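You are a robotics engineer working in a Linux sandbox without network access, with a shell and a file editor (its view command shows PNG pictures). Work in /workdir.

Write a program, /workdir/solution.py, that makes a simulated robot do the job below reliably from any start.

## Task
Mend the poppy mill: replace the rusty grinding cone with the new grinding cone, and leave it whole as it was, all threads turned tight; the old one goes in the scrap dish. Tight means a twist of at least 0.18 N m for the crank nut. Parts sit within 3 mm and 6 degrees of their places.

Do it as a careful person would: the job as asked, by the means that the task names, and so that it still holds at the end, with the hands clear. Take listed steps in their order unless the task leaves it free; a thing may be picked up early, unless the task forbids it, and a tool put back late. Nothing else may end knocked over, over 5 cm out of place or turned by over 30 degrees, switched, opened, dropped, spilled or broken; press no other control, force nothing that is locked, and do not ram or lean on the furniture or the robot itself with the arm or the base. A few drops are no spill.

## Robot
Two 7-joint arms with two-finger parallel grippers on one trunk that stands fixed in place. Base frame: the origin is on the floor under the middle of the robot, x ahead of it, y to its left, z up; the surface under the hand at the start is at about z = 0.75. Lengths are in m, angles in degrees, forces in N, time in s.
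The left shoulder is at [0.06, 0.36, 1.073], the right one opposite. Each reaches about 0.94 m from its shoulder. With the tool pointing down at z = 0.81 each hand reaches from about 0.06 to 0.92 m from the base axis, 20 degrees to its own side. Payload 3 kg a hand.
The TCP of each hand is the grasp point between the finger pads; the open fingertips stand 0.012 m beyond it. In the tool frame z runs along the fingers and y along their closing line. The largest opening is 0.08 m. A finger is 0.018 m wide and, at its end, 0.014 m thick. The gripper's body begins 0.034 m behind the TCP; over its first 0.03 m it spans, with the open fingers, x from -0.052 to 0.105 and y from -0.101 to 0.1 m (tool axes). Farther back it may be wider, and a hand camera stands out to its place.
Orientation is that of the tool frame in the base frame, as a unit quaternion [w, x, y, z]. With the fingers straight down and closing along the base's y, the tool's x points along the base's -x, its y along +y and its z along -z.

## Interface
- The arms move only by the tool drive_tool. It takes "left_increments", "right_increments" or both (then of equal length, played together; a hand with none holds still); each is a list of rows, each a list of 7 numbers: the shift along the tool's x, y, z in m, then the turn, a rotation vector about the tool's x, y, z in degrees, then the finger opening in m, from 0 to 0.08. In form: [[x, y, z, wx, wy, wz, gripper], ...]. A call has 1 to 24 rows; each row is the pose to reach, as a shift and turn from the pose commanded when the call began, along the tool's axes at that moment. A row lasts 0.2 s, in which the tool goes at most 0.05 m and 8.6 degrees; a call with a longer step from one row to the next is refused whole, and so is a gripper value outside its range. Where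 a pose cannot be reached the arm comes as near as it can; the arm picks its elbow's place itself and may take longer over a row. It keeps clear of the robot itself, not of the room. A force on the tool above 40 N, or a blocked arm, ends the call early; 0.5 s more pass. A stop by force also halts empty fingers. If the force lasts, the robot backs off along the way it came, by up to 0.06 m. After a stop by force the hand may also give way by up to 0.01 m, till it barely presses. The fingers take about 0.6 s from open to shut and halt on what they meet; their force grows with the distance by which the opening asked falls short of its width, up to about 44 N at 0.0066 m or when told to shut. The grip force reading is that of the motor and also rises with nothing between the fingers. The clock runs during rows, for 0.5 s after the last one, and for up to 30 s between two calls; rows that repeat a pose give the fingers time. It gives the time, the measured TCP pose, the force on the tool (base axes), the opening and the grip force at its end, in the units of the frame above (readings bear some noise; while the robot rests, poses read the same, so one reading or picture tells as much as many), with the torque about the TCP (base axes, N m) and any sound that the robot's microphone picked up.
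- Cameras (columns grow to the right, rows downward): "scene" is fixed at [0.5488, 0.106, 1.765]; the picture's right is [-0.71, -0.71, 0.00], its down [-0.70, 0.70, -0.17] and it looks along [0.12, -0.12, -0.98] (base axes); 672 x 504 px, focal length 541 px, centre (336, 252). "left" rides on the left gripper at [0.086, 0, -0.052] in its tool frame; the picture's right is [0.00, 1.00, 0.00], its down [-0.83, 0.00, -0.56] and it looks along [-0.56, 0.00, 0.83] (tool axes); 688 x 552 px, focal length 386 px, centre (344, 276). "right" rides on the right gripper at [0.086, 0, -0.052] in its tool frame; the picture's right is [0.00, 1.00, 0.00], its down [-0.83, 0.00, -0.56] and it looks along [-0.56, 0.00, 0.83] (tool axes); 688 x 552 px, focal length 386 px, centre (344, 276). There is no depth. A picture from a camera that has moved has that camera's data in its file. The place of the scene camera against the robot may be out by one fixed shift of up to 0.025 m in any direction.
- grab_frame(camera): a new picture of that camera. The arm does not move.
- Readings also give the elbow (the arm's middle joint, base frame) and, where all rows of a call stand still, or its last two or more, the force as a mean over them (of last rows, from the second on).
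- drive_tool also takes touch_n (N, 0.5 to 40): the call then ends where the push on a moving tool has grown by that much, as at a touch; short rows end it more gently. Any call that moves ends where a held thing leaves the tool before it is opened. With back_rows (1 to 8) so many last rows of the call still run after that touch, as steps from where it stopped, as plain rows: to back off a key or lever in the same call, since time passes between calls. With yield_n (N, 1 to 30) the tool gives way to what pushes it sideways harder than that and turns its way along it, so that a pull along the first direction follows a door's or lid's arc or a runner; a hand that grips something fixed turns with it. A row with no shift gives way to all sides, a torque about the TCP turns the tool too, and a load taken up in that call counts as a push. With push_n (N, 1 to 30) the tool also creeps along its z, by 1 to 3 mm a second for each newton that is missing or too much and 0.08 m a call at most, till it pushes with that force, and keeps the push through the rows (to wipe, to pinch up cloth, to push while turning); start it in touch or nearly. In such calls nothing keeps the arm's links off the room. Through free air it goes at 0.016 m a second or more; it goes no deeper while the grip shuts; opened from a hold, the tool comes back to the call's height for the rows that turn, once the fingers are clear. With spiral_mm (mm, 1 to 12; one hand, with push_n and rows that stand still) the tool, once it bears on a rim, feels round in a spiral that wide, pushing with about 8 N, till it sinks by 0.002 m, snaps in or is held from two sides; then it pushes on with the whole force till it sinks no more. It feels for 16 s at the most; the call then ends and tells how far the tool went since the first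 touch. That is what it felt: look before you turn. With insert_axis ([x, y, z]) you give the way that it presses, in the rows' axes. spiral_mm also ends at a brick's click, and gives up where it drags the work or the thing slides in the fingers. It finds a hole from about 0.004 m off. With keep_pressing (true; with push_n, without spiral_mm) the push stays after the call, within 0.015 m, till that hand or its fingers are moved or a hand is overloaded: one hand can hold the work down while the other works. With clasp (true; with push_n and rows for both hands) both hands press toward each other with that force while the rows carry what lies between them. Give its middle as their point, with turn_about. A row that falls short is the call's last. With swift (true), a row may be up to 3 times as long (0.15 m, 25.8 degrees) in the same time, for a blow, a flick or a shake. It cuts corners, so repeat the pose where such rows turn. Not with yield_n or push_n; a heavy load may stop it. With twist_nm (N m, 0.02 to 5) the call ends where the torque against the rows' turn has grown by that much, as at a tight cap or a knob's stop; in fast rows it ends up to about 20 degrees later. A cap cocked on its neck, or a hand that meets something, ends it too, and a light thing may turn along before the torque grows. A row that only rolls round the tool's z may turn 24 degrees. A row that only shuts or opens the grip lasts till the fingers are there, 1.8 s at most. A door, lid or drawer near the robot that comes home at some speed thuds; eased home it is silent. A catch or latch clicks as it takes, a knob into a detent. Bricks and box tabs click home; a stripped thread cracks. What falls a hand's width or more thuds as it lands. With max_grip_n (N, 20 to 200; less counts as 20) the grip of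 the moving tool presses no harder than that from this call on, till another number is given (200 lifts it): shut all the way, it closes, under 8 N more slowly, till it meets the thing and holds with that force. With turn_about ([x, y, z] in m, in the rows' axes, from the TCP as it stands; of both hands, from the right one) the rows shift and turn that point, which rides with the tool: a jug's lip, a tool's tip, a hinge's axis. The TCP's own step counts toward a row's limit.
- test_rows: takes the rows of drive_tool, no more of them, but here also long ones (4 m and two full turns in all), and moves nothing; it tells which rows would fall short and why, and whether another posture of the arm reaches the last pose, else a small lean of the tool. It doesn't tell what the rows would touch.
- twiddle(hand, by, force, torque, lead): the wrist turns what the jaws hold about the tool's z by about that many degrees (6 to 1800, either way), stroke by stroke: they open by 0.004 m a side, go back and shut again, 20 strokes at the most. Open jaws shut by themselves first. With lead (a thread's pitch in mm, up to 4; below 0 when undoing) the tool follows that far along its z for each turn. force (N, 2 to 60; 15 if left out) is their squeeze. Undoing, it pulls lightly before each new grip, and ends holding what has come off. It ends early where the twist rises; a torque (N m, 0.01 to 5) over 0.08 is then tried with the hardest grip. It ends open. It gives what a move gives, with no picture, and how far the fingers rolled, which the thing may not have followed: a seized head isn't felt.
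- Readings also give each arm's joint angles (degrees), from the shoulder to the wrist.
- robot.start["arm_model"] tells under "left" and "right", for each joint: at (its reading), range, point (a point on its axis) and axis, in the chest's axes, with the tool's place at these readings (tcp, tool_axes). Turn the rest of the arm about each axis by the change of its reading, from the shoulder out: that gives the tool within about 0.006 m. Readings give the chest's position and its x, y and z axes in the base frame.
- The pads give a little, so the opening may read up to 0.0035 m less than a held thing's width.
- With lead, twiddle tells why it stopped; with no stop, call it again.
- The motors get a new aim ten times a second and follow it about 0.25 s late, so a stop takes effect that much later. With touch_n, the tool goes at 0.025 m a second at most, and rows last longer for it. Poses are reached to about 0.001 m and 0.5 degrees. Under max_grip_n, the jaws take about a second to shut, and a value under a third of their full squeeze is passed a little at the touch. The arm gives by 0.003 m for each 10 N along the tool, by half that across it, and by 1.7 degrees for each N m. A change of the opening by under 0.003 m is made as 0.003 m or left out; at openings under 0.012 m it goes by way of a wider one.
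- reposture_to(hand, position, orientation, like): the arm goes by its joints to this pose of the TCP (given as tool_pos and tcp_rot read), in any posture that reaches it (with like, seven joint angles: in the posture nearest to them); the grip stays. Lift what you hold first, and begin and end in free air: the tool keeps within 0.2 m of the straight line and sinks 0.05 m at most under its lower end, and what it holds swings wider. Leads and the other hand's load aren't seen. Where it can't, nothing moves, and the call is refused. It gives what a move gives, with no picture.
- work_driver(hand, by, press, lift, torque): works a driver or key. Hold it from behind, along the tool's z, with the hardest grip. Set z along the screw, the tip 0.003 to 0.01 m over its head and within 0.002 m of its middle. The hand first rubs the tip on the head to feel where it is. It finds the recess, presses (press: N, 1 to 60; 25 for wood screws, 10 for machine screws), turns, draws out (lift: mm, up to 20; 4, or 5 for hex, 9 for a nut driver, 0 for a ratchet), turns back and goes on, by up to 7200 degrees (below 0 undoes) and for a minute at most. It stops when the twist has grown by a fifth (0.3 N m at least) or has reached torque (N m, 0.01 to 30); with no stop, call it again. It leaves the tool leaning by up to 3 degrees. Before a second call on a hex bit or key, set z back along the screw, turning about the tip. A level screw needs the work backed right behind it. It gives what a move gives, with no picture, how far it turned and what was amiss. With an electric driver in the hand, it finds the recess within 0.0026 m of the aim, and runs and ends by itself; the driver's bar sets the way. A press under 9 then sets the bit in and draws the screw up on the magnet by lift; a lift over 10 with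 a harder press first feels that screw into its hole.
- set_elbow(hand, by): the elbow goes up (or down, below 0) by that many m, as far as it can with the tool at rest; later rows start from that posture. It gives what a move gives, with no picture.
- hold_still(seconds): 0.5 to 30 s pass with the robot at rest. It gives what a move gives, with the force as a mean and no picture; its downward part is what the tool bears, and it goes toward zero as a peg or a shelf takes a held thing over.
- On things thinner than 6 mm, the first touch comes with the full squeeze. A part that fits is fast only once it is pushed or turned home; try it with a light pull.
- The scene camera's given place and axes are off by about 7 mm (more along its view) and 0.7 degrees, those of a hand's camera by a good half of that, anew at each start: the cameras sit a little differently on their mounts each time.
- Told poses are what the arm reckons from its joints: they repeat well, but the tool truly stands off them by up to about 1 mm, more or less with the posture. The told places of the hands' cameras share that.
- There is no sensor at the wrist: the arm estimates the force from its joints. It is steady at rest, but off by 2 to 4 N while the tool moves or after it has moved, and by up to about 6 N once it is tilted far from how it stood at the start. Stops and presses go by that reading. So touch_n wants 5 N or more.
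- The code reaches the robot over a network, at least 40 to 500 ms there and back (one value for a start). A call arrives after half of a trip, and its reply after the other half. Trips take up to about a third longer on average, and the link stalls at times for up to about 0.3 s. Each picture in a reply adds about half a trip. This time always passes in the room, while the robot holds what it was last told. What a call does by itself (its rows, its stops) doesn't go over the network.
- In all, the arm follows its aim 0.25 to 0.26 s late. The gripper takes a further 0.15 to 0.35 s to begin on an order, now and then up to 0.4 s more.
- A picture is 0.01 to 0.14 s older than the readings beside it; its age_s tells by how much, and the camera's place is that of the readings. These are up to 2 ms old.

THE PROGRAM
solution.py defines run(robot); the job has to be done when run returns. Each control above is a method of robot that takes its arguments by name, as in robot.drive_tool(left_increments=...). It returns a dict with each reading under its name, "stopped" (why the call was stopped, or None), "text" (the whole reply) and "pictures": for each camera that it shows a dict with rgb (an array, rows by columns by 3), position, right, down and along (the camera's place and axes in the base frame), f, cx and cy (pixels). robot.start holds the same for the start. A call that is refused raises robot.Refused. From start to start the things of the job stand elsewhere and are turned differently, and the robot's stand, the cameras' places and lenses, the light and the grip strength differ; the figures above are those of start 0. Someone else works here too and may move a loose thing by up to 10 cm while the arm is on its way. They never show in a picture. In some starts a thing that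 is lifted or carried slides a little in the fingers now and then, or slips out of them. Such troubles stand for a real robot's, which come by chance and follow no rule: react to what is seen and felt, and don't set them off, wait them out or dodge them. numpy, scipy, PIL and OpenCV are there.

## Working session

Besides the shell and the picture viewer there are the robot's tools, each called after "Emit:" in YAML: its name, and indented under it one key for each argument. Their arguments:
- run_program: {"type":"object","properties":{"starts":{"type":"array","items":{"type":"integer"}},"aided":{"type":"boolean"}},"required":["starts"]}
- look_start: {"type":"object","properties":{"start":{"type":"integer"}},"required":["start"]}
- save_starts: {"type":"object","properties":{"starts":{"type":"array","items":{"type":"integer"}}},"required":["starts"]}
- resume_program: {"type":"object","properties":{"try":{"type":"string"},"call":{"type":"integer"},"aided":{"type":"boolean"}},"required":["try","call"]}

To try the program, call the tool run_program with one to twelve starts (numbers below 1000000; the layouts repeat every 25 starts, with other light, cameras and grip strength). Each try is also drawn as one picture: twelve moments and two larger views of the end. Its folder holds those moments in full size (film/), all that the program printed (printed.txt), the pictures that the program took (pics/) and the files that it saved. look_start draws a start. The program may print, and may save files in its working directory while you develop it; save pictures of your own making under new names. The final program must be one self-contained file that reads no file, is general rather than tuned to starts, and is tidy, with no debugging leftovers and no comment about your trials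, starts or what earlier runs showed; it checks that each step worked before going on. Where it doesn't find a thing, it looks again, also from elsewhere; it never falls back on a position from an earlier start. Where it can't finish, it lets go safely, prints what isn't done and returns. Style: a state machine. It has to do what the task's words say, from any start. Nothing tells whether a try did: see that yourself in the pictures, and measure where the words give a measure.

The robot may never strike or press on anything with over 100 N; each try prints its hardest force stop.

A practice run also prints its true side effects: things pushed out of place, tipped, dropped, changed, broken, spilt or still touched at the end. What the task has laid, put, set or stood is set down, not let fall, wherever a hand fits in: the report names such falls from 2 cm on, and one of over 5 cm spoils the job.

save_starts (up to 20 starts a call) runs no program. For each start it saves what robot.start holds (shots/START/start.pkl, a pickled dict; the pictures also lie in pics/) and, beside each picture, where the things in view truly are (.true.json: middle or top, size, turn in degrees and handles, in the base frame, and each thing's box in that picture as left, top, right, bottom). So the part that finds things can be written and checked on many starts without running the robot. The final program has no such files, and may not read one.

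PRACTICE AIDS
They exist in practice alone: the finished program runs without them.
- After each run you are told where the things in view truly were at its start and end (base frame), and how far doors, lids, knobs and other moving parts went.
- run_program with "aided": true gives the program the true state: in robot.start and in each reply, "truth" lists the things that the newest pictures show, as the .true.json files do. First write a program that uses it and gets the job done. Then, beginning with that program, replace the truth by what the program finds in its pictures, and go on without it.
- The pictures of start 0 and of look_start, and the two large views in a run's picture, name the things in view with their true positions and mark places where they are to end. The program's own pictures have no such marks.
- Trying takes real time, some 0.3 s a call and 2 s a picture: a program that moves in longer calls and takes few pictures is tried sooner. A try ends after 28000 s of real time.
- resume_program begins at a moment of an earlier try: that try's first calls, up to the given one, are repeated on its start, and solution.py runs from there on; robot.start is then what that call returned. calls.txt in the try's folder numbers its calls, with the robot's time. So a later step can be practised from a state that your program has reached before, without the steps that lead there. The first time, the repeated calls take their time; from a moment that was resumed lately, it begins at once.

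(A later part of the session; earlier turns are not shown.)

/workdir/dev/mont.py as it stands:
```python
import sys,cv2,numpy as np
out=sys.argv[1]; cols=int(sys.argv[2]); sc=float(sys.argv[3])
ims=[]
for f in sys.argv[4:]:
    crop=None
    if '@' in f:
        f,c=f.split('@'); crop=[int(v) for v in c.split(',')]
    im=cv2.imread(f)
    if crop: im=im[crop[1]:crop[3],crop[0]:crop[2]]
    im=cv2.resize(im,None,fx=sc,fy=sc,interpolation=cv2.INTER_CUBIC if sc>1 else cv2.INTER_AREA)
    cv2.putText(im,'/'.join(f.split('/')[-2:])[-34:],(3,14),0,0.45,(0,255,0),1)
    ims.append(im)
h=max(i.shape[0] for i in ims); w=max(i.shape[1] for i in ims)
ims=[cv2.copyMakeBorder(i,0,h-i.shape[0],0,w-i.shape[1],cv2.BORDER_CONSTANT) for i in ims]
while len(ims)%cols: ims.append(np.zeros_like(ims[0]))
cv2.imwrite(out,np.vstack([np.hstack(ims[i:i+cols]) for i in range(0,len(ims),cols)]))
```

View /workdir/dev/m1.png

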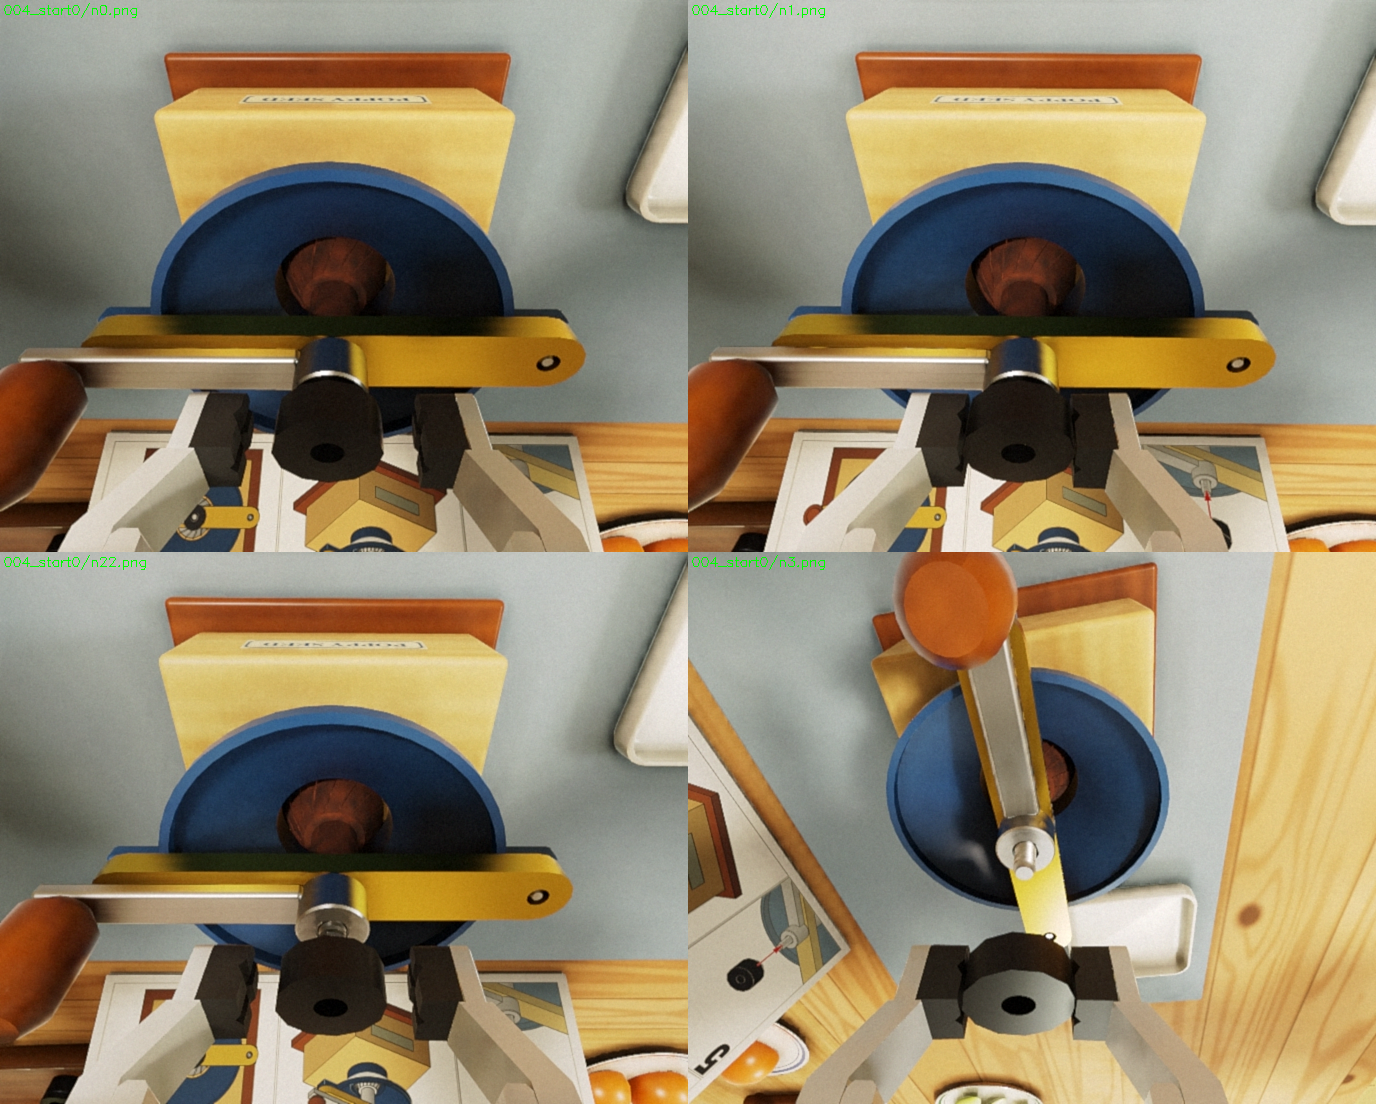

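```bash
cd /workdir; cat > dev/lib0.py <<'E'
import numpy as np, cv2, pickle
from scipy.spatial.transform import Rotation as Rot

DOWN = np.array([[-1., 0, 0], [0, 1, 0], [0, 0, -1]])
def rz(a): return Rot.from_euler('z', a, degrees=True).as_matrix()
def ry(a): return Rot.from_euler('y', a, degrees=True).as_matrix()
def rx(a): return Rot.from_euler('x', a, degrees=True).as_matrix()
def qmat(q): return Rot.from_quat([q[1], q[2], q[3], q[0]]).as_matrix()
def down(yaw=0, pitch=0): return rz(yaw) @ ry(pitch) @ DOWN
np.set_printoptions(precision=4, suppress=True)
def rv(w): return Rot.from_rotvec(w, degrees=True).as_matrix()
class Arm:
    def __init__(s, robot, side, g=None):
        s.r = robot; s.side = side; s.take(robot.start); s.g = min(0.08, s.gap) if g is None else g; s.sync()
    def sync(s): s.cp = s.p.copy(); s.cR = s.R.copy()
    def take(s, o):
        s.o = o; s.p = np.array(o[s.side + '_tool_pos']); s.R = qmat(o[s.side + '_tcp_rot'])
        s.f = np.array(o[s.side + '_contact_force']); s.t = np.array(o[s.side + '_wrist_torque'])
        s.gap = o[s.side + '_finger_gap']; s.gf = o[s.side + '_grasp_force']; s.q = o[s.side + '_joint angles']
        return o
    def log(s, tag=''):
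        e = Rot.from_matrix(s.R @ DOWN.T).as_euler('xyz', degrees=True)
        de = Rot.from_matrix(s.R @ s.cR.T).as_rotvec(degrees=True)
        extra = [l for l in s.o['text'].split('\n') if not l.startswith(('left_','right_','chest','clock','stopped')) and 'joints allow' not in l]
        print(f"[{s.o['clock']:.1f}] {tag}: p{s.p} e{np.round(e,1)} dp{np.round(1e3*(s.p-s.cp),1)} de{np.round(de,1)} f{s.f} t{s.t} gap {s.gap} gf {s.gf} q4,7 {s.q[3]},{s.q[6]} {s.o['stopped'] or ''} {extra or ''}")
    def drive(s, rows, **kw):
        o = s.take(s.r.drive_tool(**{s.side + '_increments': [[float(v) for v in r] for r in rows]}, **kw))
        r = rows[-1]; s.cp = s.cp + s.cR @ np.array(r[:3]); s.cR = s.cR @ rv(r[3:6]); s.g = r[6]
        if o['stopped'] or 'out of reach' in o['text'] or 'push_n' in kw or 'yield_n' in kw: s.sync()
        return o
    def move(s, p=None, R=None, g=None, step=0.045, astep=8.4, hold=0, **kw):
        p = s.cp if p is None else np.array(p, float); R = s.cR if R is None else R
        if g is not None: s.g = g
        while True:
            d = s.cR.T @ (p - s.cp); w = Rot.from_matrix(s.cR.T @ R).as_rotvec(degrees=True)
            n = max(1, int(np.ceil(max(np.linalg.norm(d) / step, np.linalg.norm(w) / astep))))
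            m = min(n, 24 - hold)
            rows = [list(d * k / n) + list(w * k / n) + [s.g] for k in range(1, m + 1)]
            rows += [rows[-1]] * hold
            o = s.drive(rows, **kw)
            if m == n or o['stopped']: return o
    def roll(s, ccw, rise=0, g=None, astep=23.9, **kw):
        rows = []
        if g is not None: s.g = g; rows.append([0, 0, 0, 0, 0, 0, g])
        n = int(np.ceil(abs(ccw) / astep))
        rows += [[0, 0, -rise * k / n, 0, 0, -ccw * k / n, s.g] for k in range(1, n + 1)]
        return s.drive(rows, **kw)
    def grip(s, g, **kw):
        s.g = g; return s.drive([[0, 0, 0, 0, 0, 0, g]], **kw)
    def snap(s, name, cam=None):
        cam = cam or s.side
        o = s.r.grab_frame(camera=cam); pic = o['pictures'][cam]
        cv2.imwrite(f'{name}.png', np.asarray(pic['rgb'])[:, :, ::-1])
        d = dict(pic); d['p'] = s.p; d['R'] = s.R; d['truth'] = o.get('truth'); d['gap'] = s.gap
        pickle.dump(d, open(f'{name}.pkl', 'wb'))
        s.T = truth(o) if o.get('truth') else {}
        return pic
    def tr(s, *names):
        for n in names:
            t = s.T.get(n); print('       ', n, t and (t['centre'], t['yaw'], t['tilt']))
def truth(o):
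    return {x['name']: x for x in o['truth']}
E
cat > dev/e3.py <<'E'
def run(robot):
    a = Arm(robot, 'left'); T = truth(robot.start)
    x, y, _ = T['crank nut']['centre']
    a.move([x-.02, y, 0.97], down(-30)); a.move([x, y, 0.95], down(0), g=0.042); a.log('over')
    a.roll(-200); a.log('rolled')
    a.move([x, y, 0.904], step=0.015); a.log('at nut')
    for k in range(12):
        a.roll(270, 0.00125*270/360, g=0.0, max_grip_n=30); a.log(f'turn{k}')
        if k in (0, 4, 7): a.snap(f'u{k}'); a.tr('crank nut', 'poppy mill', 'mill crank')
        if k >= 7:
            p = a.cp.copy()
            o = a.move(p + [0, 0, 0.005], step=0.0025, touch_n=7); a.log('pull')
            if not o['stopped']: break
            a.move(p); a.log('back')
        a.roll(-270, g=0.038); a.log('ret')
    a.move(a.cp + [0, 0, .025], step=0.015); a.log('lift'); a.snap('n3'); a.tr('crank nut')
    a.move([0.56, y + .08, 0.94], down(0)); a.move([0.56, y + .08, 0.78]); a.log('above'); 
    a.move([0.56, y + .08, 0.755], step=0.004, touch_n=6); a.log('down')
    a.grip(0.05); a.move(a.cp + [0, 0, .06]); a.snap('n4'); a.tr('crank nut')
    a.move([0.6, y + .08, 0.96]); a.move([x, y, 0.96], down(-90), g=0.045); a.snap('c0')
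    a.move([x, y, 0.890], step=0.015); a.log('at hub'); a.snap('c1')
    a.grip(0); a.log('grip'); a.snap('c2')
    a.move([x, y, 0.93], step=0.005, touch_n=20); a.log('lift'); a.snap('c3'); a.tr('mill crank', 'poppy mill', 'bearing bridge')
E
cat dev/lib0.py dev/e3.py > solution.py
```

```text
(no output)
```

Emit:
run_program:
  starts: [0]
  aided: true

```text
start 0: the program ran to its end; ended at 102 s after 44 calls; force stops 0; side effects: pm crank is still touched; picture: runs/005_start0/film.png
truly, at the start (base frame, m): grinding cone middle [0.633, -0.185, 0.784], turned 134.0 degrees; bearing bridge middle [0.765, 0.02, 0.871], turned -90.0 degrees; mill crank middle [0.765, -0.022, 0.897], turned -90.0 degrees; crank nut middle [0.765, 0.02, 0.898], turned -90.0 degrees; rusty grinding cone middle [0.765, 0.02, 0.844], turned -90.0 degrees; dish top [0.71, 0.225, 0.766], turned -90.0 degrees; scrap dish middle [0.71, 0.225, 0.771], turned -90.0 degrees; poppy mill middle [0.765, 0.02, 0.832], turned -90.0 degrees
truly, at the end (base frame, m): grinding cone middle [0.633, -0.185, 0.784], turned 134.0 degrees; bearing bridge middle [0.765, 0.02, 0.871], turned -90.0 degrees; mill crank middle [0.765, -0.021, 0.937], turned -90.0 degrees; crank nut middle [0.559, 0.1, 0.758], turned 113.0 degrees; rusty grinding cone middle [0.765, 0.02, 0.844], turned -90.0 degrees; dish top [0.71, 0.225, 0.766], turned -90.0 degrees; poppy mill middle [0.765, 0.02, 0.832], turned -90.0 degrees; mill work board middle [0.795, 0.02, 0.756], turned -90.0 degrees; scrap dish middle [0.71, 0.225, 0.771], turned -90.0 degrees; mill leaflet middle [1.085, 0.02, 0.883], turned -90.0 degrees
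 ([0.765, 0.02, 0.832], -90.0, 0)
        mill crank ([0.765, -0.021, 0.897], -90.0, 0)
[67.7] pull: p[0.7648 0.0195 0.9115] e[-0.2 -0.  69.9] dp[0. 0. 0.] de[0. 0. 0.] f[-1.5 -0.3 -1.6] t[ 0.06 -0.11  0.15] gap 0.0255 gf 26.9 q4,7 56.1,94.0 stopped in row 3 (left hand): the force on the tool changed by as much as was asked; the commanded pose now lies on the row's line, as far along as the tool got 
[68.6] back: p[0.7648 0.0195 0.9114] e[ 0.   0.  69.9] dp[-0.2 -0.5 -0.1] de[ 0.   0.2 -0. ] f[-3.4 -1.4 -0.6] t[ 0.06 -0.13  0.16] gap 0.0255 gf 27.3 q4,7 56.0,94.0  
[72.3] ret: p[0.7651 0.0208 0.9117] e[ -0.    0.1 159.7] dp[0.1 0.8 0.2] de[ 0.   0.  -0.2] f[-1.2 -1.4 -0.6] t[ 0.08 -0.12 -0.09] gap 0.0376 gf 0.1 q4,7 55.2,-163.7  
[76.8] turn8: p[0.7653 0.0202 0.9133] e[-0.2 -0.  70. ] dp[0.3 0.2 0.9] de[-0.  -0.   0.2] f[-2.7 -1.2  0.2] t[ 0.   -0.4  -0.02] gap 0.0255 gf 25.9 q4,7 56.1,93.4  
[78.3] pull: p[0.7653 0.0203 0.918 ] e[-0.2 -0.1 69.9] dp[0.3 0.3 0.6] de[ 0.1 -0.1  0. ] f[-1.1  0.2 -0.9] t[-0.03 -0.1  -0.22] gap 0.0255 gf 26.4 q4,7 56.0,93.2  
[79.4] lift: p[0.7653 0.0202 0.9432] e[-0.2 -0.1 69.9] dp[0.3 0.2 0.8] de[ 0.1 -0.1  0. ] f[-0.9 -0.4 -0.9] t[ 0.09 -0.09  0.09] gap 0.0255 gf 26.1 q4,7 54.6,93.3  
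        crank nut ([0.765, 0.021, 0.937], -178.0, 0)
[83.7] above: p[0.5593 0.0998 0.7812] e[0.  0.  0.2] dp[-0.7 -0.2  1.2] de[-0.  -0.   0.2] f[-1.7  0.1 -0.7] t[-0.09 -0.26  0.1 ] gap 0.0255 gf 26.3 q4,7 123.0,31.1  
[85.8] down: p[0.5592 0.1003 0.7639] e[0.1 0.1 0.2] dp[0. 0. 0.] de[0. 0. 0.] f[-1.8  0.  -0.5] t[ 0.   -0.19  0.  ] gap 0.0255 gf 26.7 q4,7 122.2,31.2 stopped in row 7 (left hand): the force on the tool changed by as much as was asked; the commanded pose now lies on the row's line, as far along as the tool got 
        crank nut ([0.559, 0.1, 0.758], 113.0, 0)
[96.6] at hub: p[0.7654 0.0194 0.8902] e[  0.2   0.  -90.2] dp[ 0.4 -0.6  0.2] de[ 0.  -0.2 -0.2] f[ 0.1 -0.1 -0.3] t[-0.03 -0.1  -0.03] gap 0.0445 gf 0.1 q4,7 56.1,-58.8  
[99.3] grip: p[0.7654 0.0194 0.8902] e[  0.    0.  -90.2] dp[ 0.4 -0.6  0.2] de[ 0.   0.  -0.2] f[ 0.   0.3 -0.2] t[-0.02 -0.09 -0.06] gap 0.0217 gf 26.5 q4,7 56.1,-58.8  
[102.1] lift: p[0.765  0.0196 0.9302] e[  0.1   0.1 -90.2] dp[ 0.  -0.4  0.2] de[ 0.1 -0.1 -0.2] f[ 0.8  1.1 -1.5] t[-0.1   0.04 -0.06] gap 0.0217 gf 26.1 q4,7 54.9,-59.1  
        mill crank ([0.765, -0.021, 0.937], -90.0, 0)
        poppy mill ([0.765, 0.02, 0.832], -90.0, 0)
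        bearing bridge ([0.765, 0.02, 0.871], -90.0, 0)
```

```bash
cd /workdir; head -n 24 $(ls -d runs/* | tail -1)/printed.txt
```

```text
[3.8] over: p[0.7649 0.0194 0.9498] e[0.  0.2 0. ] dp[-0.1 -0.6 -0.2] de[-0.   0.2  0. ] f[-2.2  0.5 -1.1] t[-0.06 -0.29  0.01] gap 0.0422 gf 0.1 q4,7 53.0,28.0  
[6.3] rolled: p[0.7651 0.0204 0.9498] e[  0.    0.  159.7] dp[ 0.1  0.4 -0.2] de[ 0.   0.  -0.3] f[-2.5 -0.2 -1.1] t[-0.11 -0.39 -0.08] gap 0.0422 gf 0.1 q4,7 52.6,-164.4  
[7.8] at nut: p[0.7649 0.0202 0.9041] e[  0.    0.  160.2] dp[-0.1  0.2  0.1] de[0.  0.  0.2] f[-1.4  1.3 -1.3] t[-0.16 -0.13  0.18] gap 0.0422 gf 0.0 q4,7 55.2,-163.3  
[11.9] turn0: p[0.7648 0.0195 0.9049] e[-0.2 -0.  70.2] dp[-0.2 -0.5 -0. ] de[-0.  -0.2  0.2] f[-4.8 -1.2 -0.7] t[-0.06 -0.15  0.04] gap 0.0255 gf 24.9 q4,7 56.4,94.1  
        crank nut ([0.765, 0.02, 0.899], -179.0, 0)
        poppy mill ([0.765, 0.02, 0.832], -90.0, 0)
        mill crank ([0.765, -0.022, 0.897], -90.0, 0)
[15.7] ret: p[0.765  0.0203 0.9049] e[ -0.3  -0.1 159.9] dp[ 0.   0.3 -0. ] de[ 0.3 -0.1 -0.1] f[-1.4 -0.1 -1.3] t[ 0.03 -0.06 -0.07] gap 0.0376 gf 0.1 q4,7 54.9,-163.5  
[19.6] turn1: p[0.7649 0.0195 0.9057] e[-0.1 -0.1 70. ] dp[-0.1 -0.5 -0.2] de[ 0.1 -0.1  0. ] f[-2.5  1.5  0.2] t[-0.07 -0.17 -0.04] gap 0.0255 gf 26.4 q4,7 56.4,94.2  
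[23.3] ret: p[0.7648 0.0199 0.9052] e[ -0.2   0.2 159.7] dp[-0.2 -0.1 -0.7] de[ 0.1 -0.2 -0.3] f[ 0.5 -1.  -1.9] t[-0.09  0.03  0.09] gap 0.0376 gf 0.0 q4,7 55.7,-163.4  
[27.2] turn2: p[0.765  0.0196 0.9066] e[ 0.1 -0.1 70. ] dp[ 0.  -0.4 -0.2] de[0.1 0.1 0. ] f[-3.1  0.6 -1.2] t[-0.22 -0.21  0.14] gap 0.0255 gf 26.2 q4,7 55.8,94.2  
[30.9] ret: p[0.7654 0.0206 0.9072] e[  0.2  -0.1 159.9] dp[0.4 0.6 0.4] de[-0.2  0.2 -0.1] f[-1.1  2.1 -0.5] t[-0.39  0.02 -0.11] gap 0.0376 gf 0.1 q4,7 54.7,-163.7  
[34.8] turn3: p[0.7651 0.0199 0.9078] e[ 0.  -0.2 70. ] dp[ 0.1 -0.1  0. ] de[ 0.2 -0.   0. ] f[-1.5  1.   0.1] t[-0.11 -0.25 -0.06] gap 0.0255 gf 25.9 q4,7 56.0,94.0  
[38.5] ret: p[0.7651 0.0204 0.9073] e[ -0.1  -0.  159.4] dp[ 0.1  0.4 -0.5] de[ 0.1 -0.  -0.6] f[-0.7  0.2 -0.9] t[-0.3  -0.08 -0.07] gap 0.0376 gf 0.1 q4,7 55.1,-164.0  
[42.5] turn4: p[0.7651 0.0198 0.9083] e[ 0.  -0.2 70. ] dp[ 0.1 -0.2 -0.4] de[ 0.2 -0.  -0. ] f[-1.1  1.5 -1.2] t[-0.15  0.07 -0.01] gap 0.0255 gf 26.2 q4,7 56.1,94.0  
        crank nut ([0.765, 0.02, 0.903], -178.0, 0)
        poppy mill ([0.765, 0.02, 0.832], -90.0, 0)
        mill crank ([0.765, -0.021, 0.897], -90.0, 0)
[46.5] ret: p[0.7651 0.02   0.9089] e[ -0.    0.1 159.7] dp[0.1 0.  0.2] de[-0.  -0.1 -0.3] f[-1.7  0.1 -2.4] t[-0.01 -0.24 -0.16] gap 0.0376 gf 0.1 q4,7 54.9,-163.8  
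[50.5] turn5: p[0.7648 0.0197 0.9094] e[ 0.1 -0.2 70.3] dp[-0.2 -0.3 -0.2] de[0.3 0.  0.3] f[-0.2  0.4 -1.8] t[-0.05  0.06  0.  ] gap 0.0255 gf 26.4 q4,7 55.8,94.3  
[54.1] ret: p[0.7648 0.0206 0.9084] e[ -0.1  -0.  159.7] dp[-0.2  0.6 -1.2] de[ 0.1 -0.  -0.3] f[-1.  -0.7 -0.7] t[-0.1  -0.1  -0.03] gap 0.0376 gf 0.0 q4,7 55.3,-163.7  
[58.3] turn6: p[0.7651 0.0203 0.9099] e[ 0.  -0.2 70. ] dp[ 0.1  0.3 -0.7] de[ 0.2 -0.   0. ] f[-1.5 -0.7 -0.8] t[-0.1  -0.23 -0.09] gap 0.0255 gf 26.1 q4,7 56.0,94.1  
[62.0] ret: p[0.7652 0.0201 0.9104] e[ -0.1  -0.  159.5] dp[ 0.2  0.1 -0.2] de[ 0.1 -0.  -0.5] f[ 0.1 -1.2 -1.3] t[ 0.2  -0.06  0.  ] gap 0.0376 gf 0.0 q4,7 55.0,-163.9  
[65.8] turn7: p[0.7648 0.0195 0.9114] e[-0.1  0.1 70.2] dp[-0.2 -0.5 -0.1] de[-0.1 -0.1  0.2] f[-0.8 -0.5 -0.2] t[ 0.07 -0.14  0.15] gap 0.0255 gf 26.6 q4,7 56.1,94.2  
```

```bash
cd /workdir; R=runs/005_start0; tail -5 $R/calls.txt; python3 dev/mont.py dev/m1.png 2 1 $R/n4.png $R/c0.png $R/c2.png $R/c3.png
```

```text
40 96.8 s grab_frame
41 99.3 s drive_tool
42 99.5 s grab_frame
43 102.1 s drive_tool
44 102.3 s grab_frame
```

View /workdir/dev/m1.png

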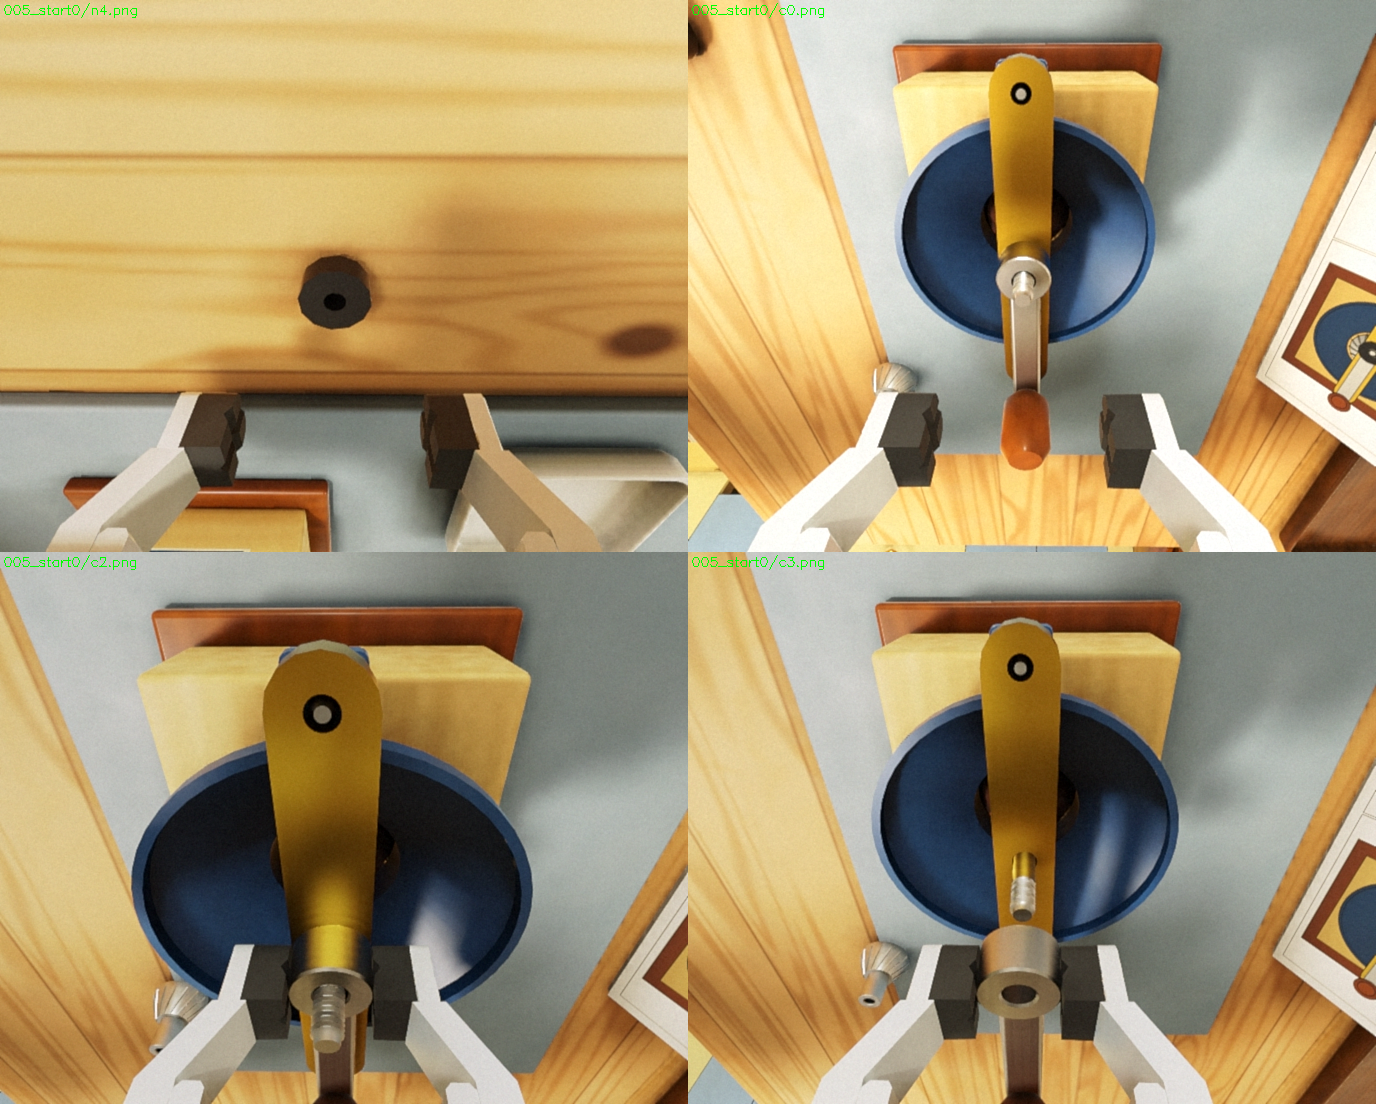

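```bash
cd /workdir; cat > dev/e4.py <<'E'
def run(robot):
    a = Arm(robot, 'left', g=0.0); x, y = 0.765, 0.02
    a.cp = np.array([x, y, 0.93]); a.cR = down(-90)
    a.move([0.66, 0.10, 0.94]); a.move([0.50, 0.28, 0.85]); a.move([0.50, 0.28, 0.775]); a.log('above')
    a.move([0.50, 0.28, 0.755], step=0.004, touch_n=6); a.log('down'); a.snap('c4'); a.tr('mill crank')
    a.grip(0.05); a.move(a.cp + [0, 0, .06]); a.snap('c5'); a.tr('mill crank')
    a.move([0.6, 0.2, 0.95]); a.move([x, y, 0.94], g=0.045); a.snap('b0')
    a.move([x, y, 0.878], step=0.02); a.log('at bridge'); a.snap('b1')
    a.grip(0, max_grip_n=30); a.log('grip'); a.snap('b2')
    a.move([x, y, 0.925], step=0.005, touch_n=20); a.log('lift'); a.snap('b3'); a.tr('bearing bridge', 'poppy mill')
    a.move([0.64, 0.10, 0.93]); a.move([0.46, 0.10, 0.85]); a.move([0.46, 0.10, 0.775]); a.log('above')
    a.move([0.46, 0.10, 0.755], step=0.004, touch_n=6); a.log('down'); a.snap('b4'); a.tr('bearing bridge')
    a.grip(0.05); a.move(a.cp + [0, 0, .08]); a.snap('b5'); a.tr('bearing bridge')
    a.move([0.6, 0.1, 0.95], down(-45)); a.move([x, y, 0.94], down(0), g=0.04); a.snap('r0')
    a.move([x, y, 0.88], step=0.02); a.move([x, y, 0.86], step=0.003, touch_n=6); a.log('palm touch'); a.snap('r1')
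    a.move(a.cp + [0, 0, .002]); a.grip(0); a.log('grip'); a.snap('r2')
    a.move([x, y, 0.96], step=0.005, touch_n=20); a.log('lift'); a.snap('r3'); a.tr('rusty grinding cone', 'poppy mill')
    a.move([0.71, 0.225, 0.96]); a.move([0.71, 0.225, 0.83]); a.snap('r4')
    a.move([0.71, 0.225, 0.80], step=0.004, touch_n=6); a.log('down')
    a.grip(0.04); a.move(a.cp + [0, 0, .06]); a.snap('r5'); a.tr('rusty grinding cone')
    a.move([0.71, 0.2, 0.95]); a.move([x, y, 0.95]); a.snap('e0'); a.move([x, y, 0.91]); a.snap('e1')
    a.move([x-0.07, y, 0.95], down(0,-25)); a.snap('e2'); a.snap('e2s', 'scene')
E
cat dev/lib0.py dev/e4.py > solution.py
```

```text
(no output)
```

Emit:
resume_program:
  try: "005_start0"
  call: 44
  aided: true

```text
start 0: the program ran to its end; ended at 168 s after 51 calls; force stops 1, the hardest at 40 N; side effects: none; picture: runs/006_start0/film.png
truly, at the start (base frame, m): grinding cone middle [0.633, -0.185, 0.784], turned 134.0 degrees; bearing bridge middle [0.765, 0.02, 0.871], turned -90.0 degrees; mill crank middle [0.765, -0.022, 0.897], turned -90.0 degrees; crank nut middle [0.765, 0.02, 0.898], turned -90.0 degrees; rusty grinding cone middle [0.765, 0.02, 0.844], turned -90.0 degrees; dish top [0.71, 0.225, 0.766], turned -90.0 degrees; scrap dish middle [0.71, 0.225, 0.771], turned -90.0 degrees; poppy mill middle [0.765, 0.02, 0.832], turned -90.0 degrees
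truly, at the end (base frame, m): grinding cone middle [0.633, -0.185, 0.784], turned 134.0 degrees; bearing bridge middle [0.46, 0.1, 0.754], turned -90.0 degrees; mill crank middle [0.501, 0.24, 0.771], turned -90.0 degrees; rusty grinding cone middle [0.71, 0.226, 0.788], turned -90.0 degrees; dish top [0.71, 0.225, 0.766], turned -90.0 degrees; poppy mill middle [0.765, 0.02, 0.832], turned -90.0 degrees; mill work board middle [0.795, 0.02, 0.756], turned -90.0 degrees; scrap dish middle [0.71, 0.225, 0.771], turned -90.0 degrees; mill leaflet middle [1.085, 0.02, 0.883], turned -90.0 degrees
.4 -0.1 -1.1] de[0.1 0.1 0. ] f[-3.2 -0.4 -0.5] t[-0.11 -0.42 -0.02] gap 0.0445 gf 0.1 q4,7 55.6,-58.4  
[122.2] grip: p[0.7659 0.0199 0.8768] e[ -0.1   0.1 -90.1] dp[ 0.9 -0.1 -1.2] de[0.1 0.2 0.1] f[-5.3 -2.  -0.9] t[ 0.07 -0.07 -0.02] gap 0.0217 gf 26.8 q4,7 55.7,-58.4  
[125.2] lift: p[0.7665 0.0202 0.924 ] e[ -0.1   0.1 -90.1] dp[ 1.5  0.2 -1. ] de[0.1 0.2 0.1] f[-0.4  0.  -3.8] t[-0.07 -0.03 -0.01] gap 0.0217 gf 26.7 q4,7 54.1,-58.8  
        bearing bridge ([0.767, 0.021, 0.919], -90.0, 0)
        poppy mill ([0.765, 0.02, 0.832], -90.0, 0)
[131.4] above: p[0.461  0.0992 0.7754] e[  0.    0.  -90.1] dp[ 1.  -0.8  0.4] de[0.  0.2 0.1] f[-1.2  0.1 -3.8] t[ 0.11 -0.08 -0.07] gap 0.0217 gf 26.2 q4,7 139.0,-40.7  
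[133.2] down: p[0.4603 0.0999 0.7625] e[ -0.2  -0.  -90.1] dp[0. 0. 0.] de[0. 0. 0.] f[-1.4 -0.1 -2.6] t[ 0.   -0.02 -0.11] gap 0.0217 gf 26.3 q4,7 138.4,-39.7 stopped in row 6 (left hand): the force on the tool passed its limit at 40 N (the readings are from after the stop); the commanded pose is now the measured one ['stops so far: 1, the hardest at 40 N']
        bearing bridge ([0.461, 0.1, 0.757], -90.0, 0)
        bearing bridge ([0.46, 0.1, 0.754], -90.0, 0)
[144.0] palm touch: p[0.7653 0.0191 0.8674] e[-0.1 -0.3  0.1] dp[0. 0. 0.] de[0. 0. 0.] f[-0.9 -1.2 -1.5] t[ 0.23 -0.15  0.07] gap 0.0395 gf 0.1 q4,7 57.2,28.3 stopped in row 7 (left hand): the force on the tool changed by as much as was asked; the commanded pose now lies on the row's line, as far along as the tool got ['stops so far: 1, the hardest at 40 N']
[147.9] grip: p[0.7653 0.0196 0.8697] e[0.2 0.  0. ] dp[0.  0.5 0.3] de[ 0.3  0.3 -0.1] f[-1.3 -1.4 -1.9] t[ 0.06 -0.03  0.05] gap 0.0175 gf 26.5 q4,7 56.6,28.3  ['stops so far: 1, the hardest at 40 N']
[152.7] lift: p[0.7655 0.0201 0.9593] e[0.2 0.  0. ] dp[ 0.5  0.1 -0.7] de[ 0.3  0.3 -0.1] f[ 0.2  0.5 -2.2] t[-0.04 -0.02 -0.03] gap 0.0175 gf 26.7 q4,7 52.3,27.9  ['stops so far: 1, the hardest at 40 N']
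        rusty grinding cone ([0.766, 0.021, 0.934], -90.0, 0)
        poppy mill ([0.765, 0.02, 0.832], -90.0, 0)
[158.5] down: p[0.7102 0.2258 0.8133] e[ 0.2 -0.1 -0. ] dp[0. 0. 0.] de[0. 0. 0.] f[-1.4  1.7 -0.3] t[-0.22 -0.23  0.02] gap 0.0175 gf 26.2 q4,7 100.1,14.4 stopped in row 7 (left hand): the force on the tool changed by as much as was asked; the commanded pose now lies on the row's line, as far along as the tool got ['stops so far: 1, the hardest at 40 N']
        rusty grinding cone ([0.71, 0.226, 0.788], -90.0, 0)
```

```bash
cd /workdir; head -n 12 $(ls -d runs/* | tail -1)/printed.txt
```

```text
[108.5] above: p[0.5007 0.2804 0.7748] e[ -0.    0.2 -90.2] dp[ 0.7  0.4 -0.2] de[ 0.2  0.  -0.2] f[-1.8 -0.6 -2.5] t[ 0.02 -0.11 -0.06] gap 0.0217 gf 26.1 q4,7 145.0,-67.9  
[110.3] down: p[0.5006 0.2801 0.7641] e[  0.2   0.  -90.2] dp[0. 0. 0.] de[0. 0. 0.] f[-2.7 -1.4  0.3] t[ 0.11 -0.2   0.  ] gap 0.0217 gf 25.8 q4,7 144.4,-67.1 stopped in row 5 (left hand): the force on the tool changed by as much as was asked; the commanded pose now lies on the row's line, as far along as the tool got 
        mill crank ([0.501, 0.24, 0.771], -90.0, 0)
        mill crank ([0.501, 0.24, 0.771], -90.0, 0)
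[119.4] at bridge: p[0.7664 0.0199 0.8769] e[  0.1   0.1 -90.2] dp[ 1.4 -0.1 -1.1] de[0.1 0.1 0. ] f[-3.2 -0.4 -0.5] t[-0.11 -0.42 -0.02] gap 0.0445 gf 0.1 q4,7 55.6,-58.4  
[122.2] grip: p[0.7659 0.0199 0.8768] e[ -0.1   0.1 -90.1] dp[ 0.9 -0.1 -1.2] de[0.1 0.2 0.1] f[-5.3 -2.  -0.9] t[ 0.07 -0.07 -0.02] gap 0.0217 gf 26.8 q4,7 55.7,-58.4  
[125.2] lift: p[0.7665 0.0202 0.924 ] e[ -0.1   0.1 -90.1] dp[ 1.5  0.2 -1. ] de[0.1 0.2 0.1] f[-0.4  0.  -3.8] t[-0.07 -0.03 -0.01] gap 0.0217 gf 26.7 q4,7 54.1,-58.8  
        bearing bridge ([0.767, 0.021, 0.919], -90.0, 0)
        poppy mill ([0.765, 0.02, 0.832], -90.0, 0)
[131.4] above: p[0.461  0.0992 0.7754] e[  0.    0.  -90.1] dp[ 1.  -0.8  0.4] de[0.  0.2 0.1] f[-1.2  0.1 -3.8] t[ 0.11 -0.08 -0.07] gap 0.0217 gf 26.2 q4,7 139.0,-40.7  
[133.2] down: p[0.4603 0.0999 0.7625] e[ -0.2  -0.  -90.1] dp[0. 0. 0.] de[0. 0. 0.] f[-1.4 -0.1 -2.6] t[ 0.   -0.02 -0.11] gap 0.0217 gf 26.3 q4,7 138.4,-39.7 stopped in row 6 (left hand): the force on the tool passed its limit at 40 N (the readings are from after the stop); the commanded pose is now the measured one ['stops so far: 1, the hardest at 40 N']
        bearing bridge ([0.461, 0.1, 0.757], -90.0, 0)
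```

```bash
cd /workdir; R=runs/006_start0; tail -2 $R/calls.txt; python3 dev/mont.py dev/m1.png 3 0.75 $R/c5.png $R/b3.png $R/b5.png $R/r0.png $R/r2.png $R/r3.png $R/r5.png $R/e1.png $R/e2.png
```

```text
94 167.3 s grab_frame
95 167.7 s grab_frame
```

View /workdir/dev/m1.png

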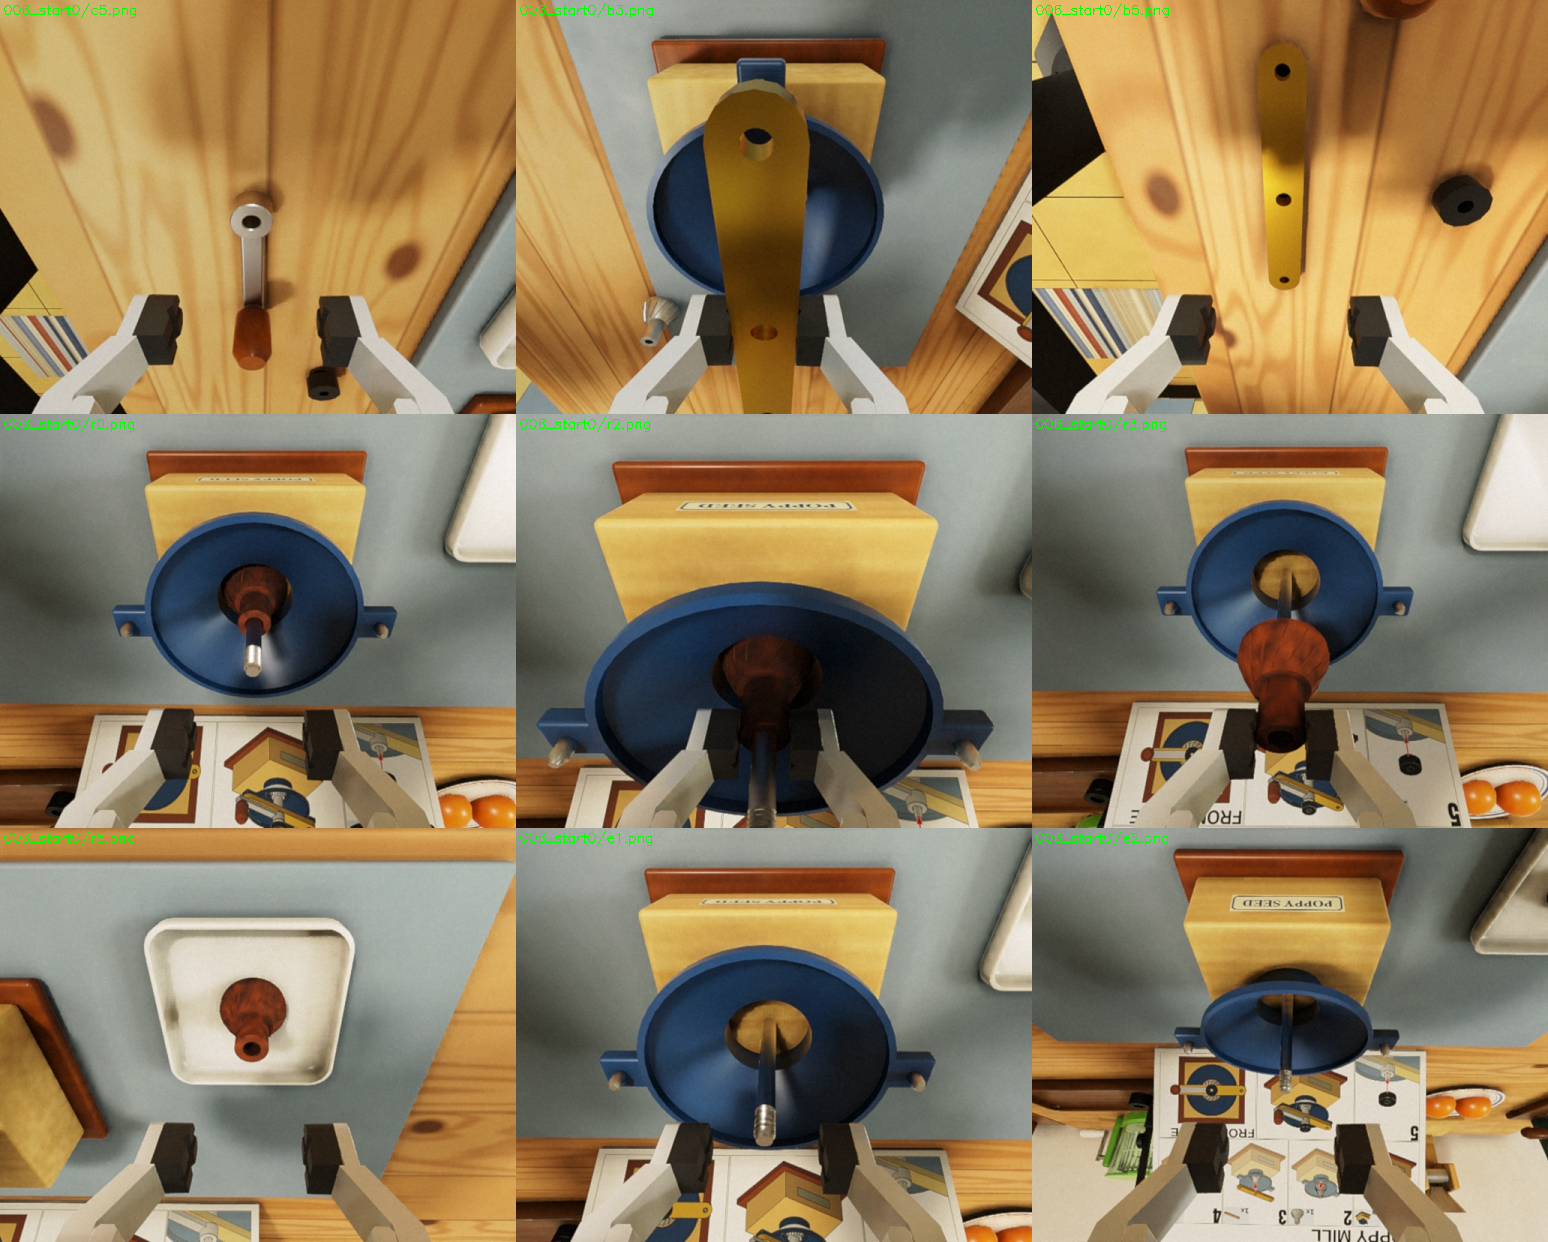

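```bash
cd /workdir; python3 - <<'E'
s=open('dev/lib0.py').read()
s=s.replace("""        r = rows[-1]; s.cp = s.cp + s.cR @ np.array(r[:3]); s.cR = s.cR @ rv(r[3:6]); s.g = r[6]
        if o['stopped'] or""","""        r = rows[-1]; p0 = s.cp; R0 = s.cR; s.cp = s.cp + s.cR @ np.array(r[:3]); s.cR = s.cR @ rv(r[3:6]); s.g = r[6]
        if o['stopped'] and "row's line" in o['stopped'] and np.linalg.norm(r[3:6]) < 1e-3:
            u = s.cp - p0; u /= np.linalg.norm(u); s.cp = p0 + u * ((s.p - p0) @ u)
        elif o['stopped'] or""")
open('dev/lib0.py','w').write(s)
E
cat > dev/e5.py <<'E'
def run(robot):
    a = Arm(robot, 'left'); b = Arm(robot, 'right'); x, y = 0.765, 0.02
    b.move([0.42, -0.48, 1.12])
    a.move([0.633, -0.185, 0.95], down(0), g=0.045); a.move([0.633, -0.185, 0.86]); a.snap('k0')
    a.move([0.633, -0.185, 0.8095], step=0.02); a.log('at cone'); a.grip(0, max_grip_n=30); a.log('grip'); a.snap('k1')
    a.move([0.633, -0.185, 0.96]); a.move([x, y, 0.957]); a.log('over'); a.snap('k2'); a.tr('grinding cone')
    a.move([x, y, 0.935], step=0.002, touch_n=6); a.log('in'); a.snap('k3'); a.tr('grinding cone')
    a.move([x, y, 0.868], step=0.004, touch_n=8); a.log('in'); a.tr('grinding cone')
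    a.grip(0.04); a.move([x, y, 0.93]); a.snap('k4'); a.tr('grinding cone')
    a.move([0.6, 0.1, 0.93], down(-45)); a.move([0.46, 0.1, 0.82], down(-90), g=0.045); a.move([0.46, 0.1, 0.7635], step=0.015); a.log('at bridge')
    a.grip(0); a.log('grip'); a.move([0.46, 0.1, 0.85]); a.move([0.64, 0.05, 0.93]); a.move([x, y, 0.922]); a.log('over'); a.snap('k5'); a.tr('bearing bridge')
    a.move([x, y, 0.872], step=0.003, touch_n=7); a.log('in'); a.snap('k6'); a.tr('bearing bridge')
    a.grip(0.045); a.move([x, y, 0.94]); a.snap('k7'); a.tr('bearing bridge')
    a.move([0.62, 0.15, 0.94]); a.move([0.501, 0.281, 0.83]); a.move([0.501, 0.281, 0.7645], step=0.015); a.log('at hub')
    a.grip(0); a.log('grip'); a.move([0.5, 0.28, 0.86]); a.move([0.66, 0.1, 0.94]); a.move([x, y, 0.923]); a.log('over'); a.snap('k8'); a.tr('mill crank')
    a.move([x, y, 0.884], step=0.003, touch_n=7); a.log('in'); a.snap('k9'); a.tr('mill crank')
    a.grip(0.045); a.move([x, y, 0.95]); a.snap('k10'); a.tr('mill crank')
    a.move([0.6, 0.1, 0.94], down(-45)); a.move([0.559, 0.1, 0.82], down(0)); a.move([0.559, 0.1, 0.7645], step=0.015); a.log('at nut')
    a.grip(0); a.log('grip'); a.move([0.56, 0.1, 0.94], down(40)); a.move([x, y, 0.93], down(70)); a.log('over'); a.snap('k11'); a.tr('crank nut')
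    a.move([x, y, 0.905], step=0.002, touch_n=6); a.log('in'); a.snap('k12'); a.tr('crank nut')
    a.move(a.cp - [0, 0, 0.001]); a.log('press')
    for k in range(5):
        a.roll(-270, -0.00125*270/360, g=0.0, max_grip_n=20, twist_nm=0.3); a.log(f'turn{k}')
        a.snap(f'v{k}'); a.tr('crank nut')
        if a.o['stopped']: break
        a.roll(270, g=0.038); a.log('ret')
E
cat dev/lib0.py dev/e5.py > solution.py
```

```text
(no output)
```

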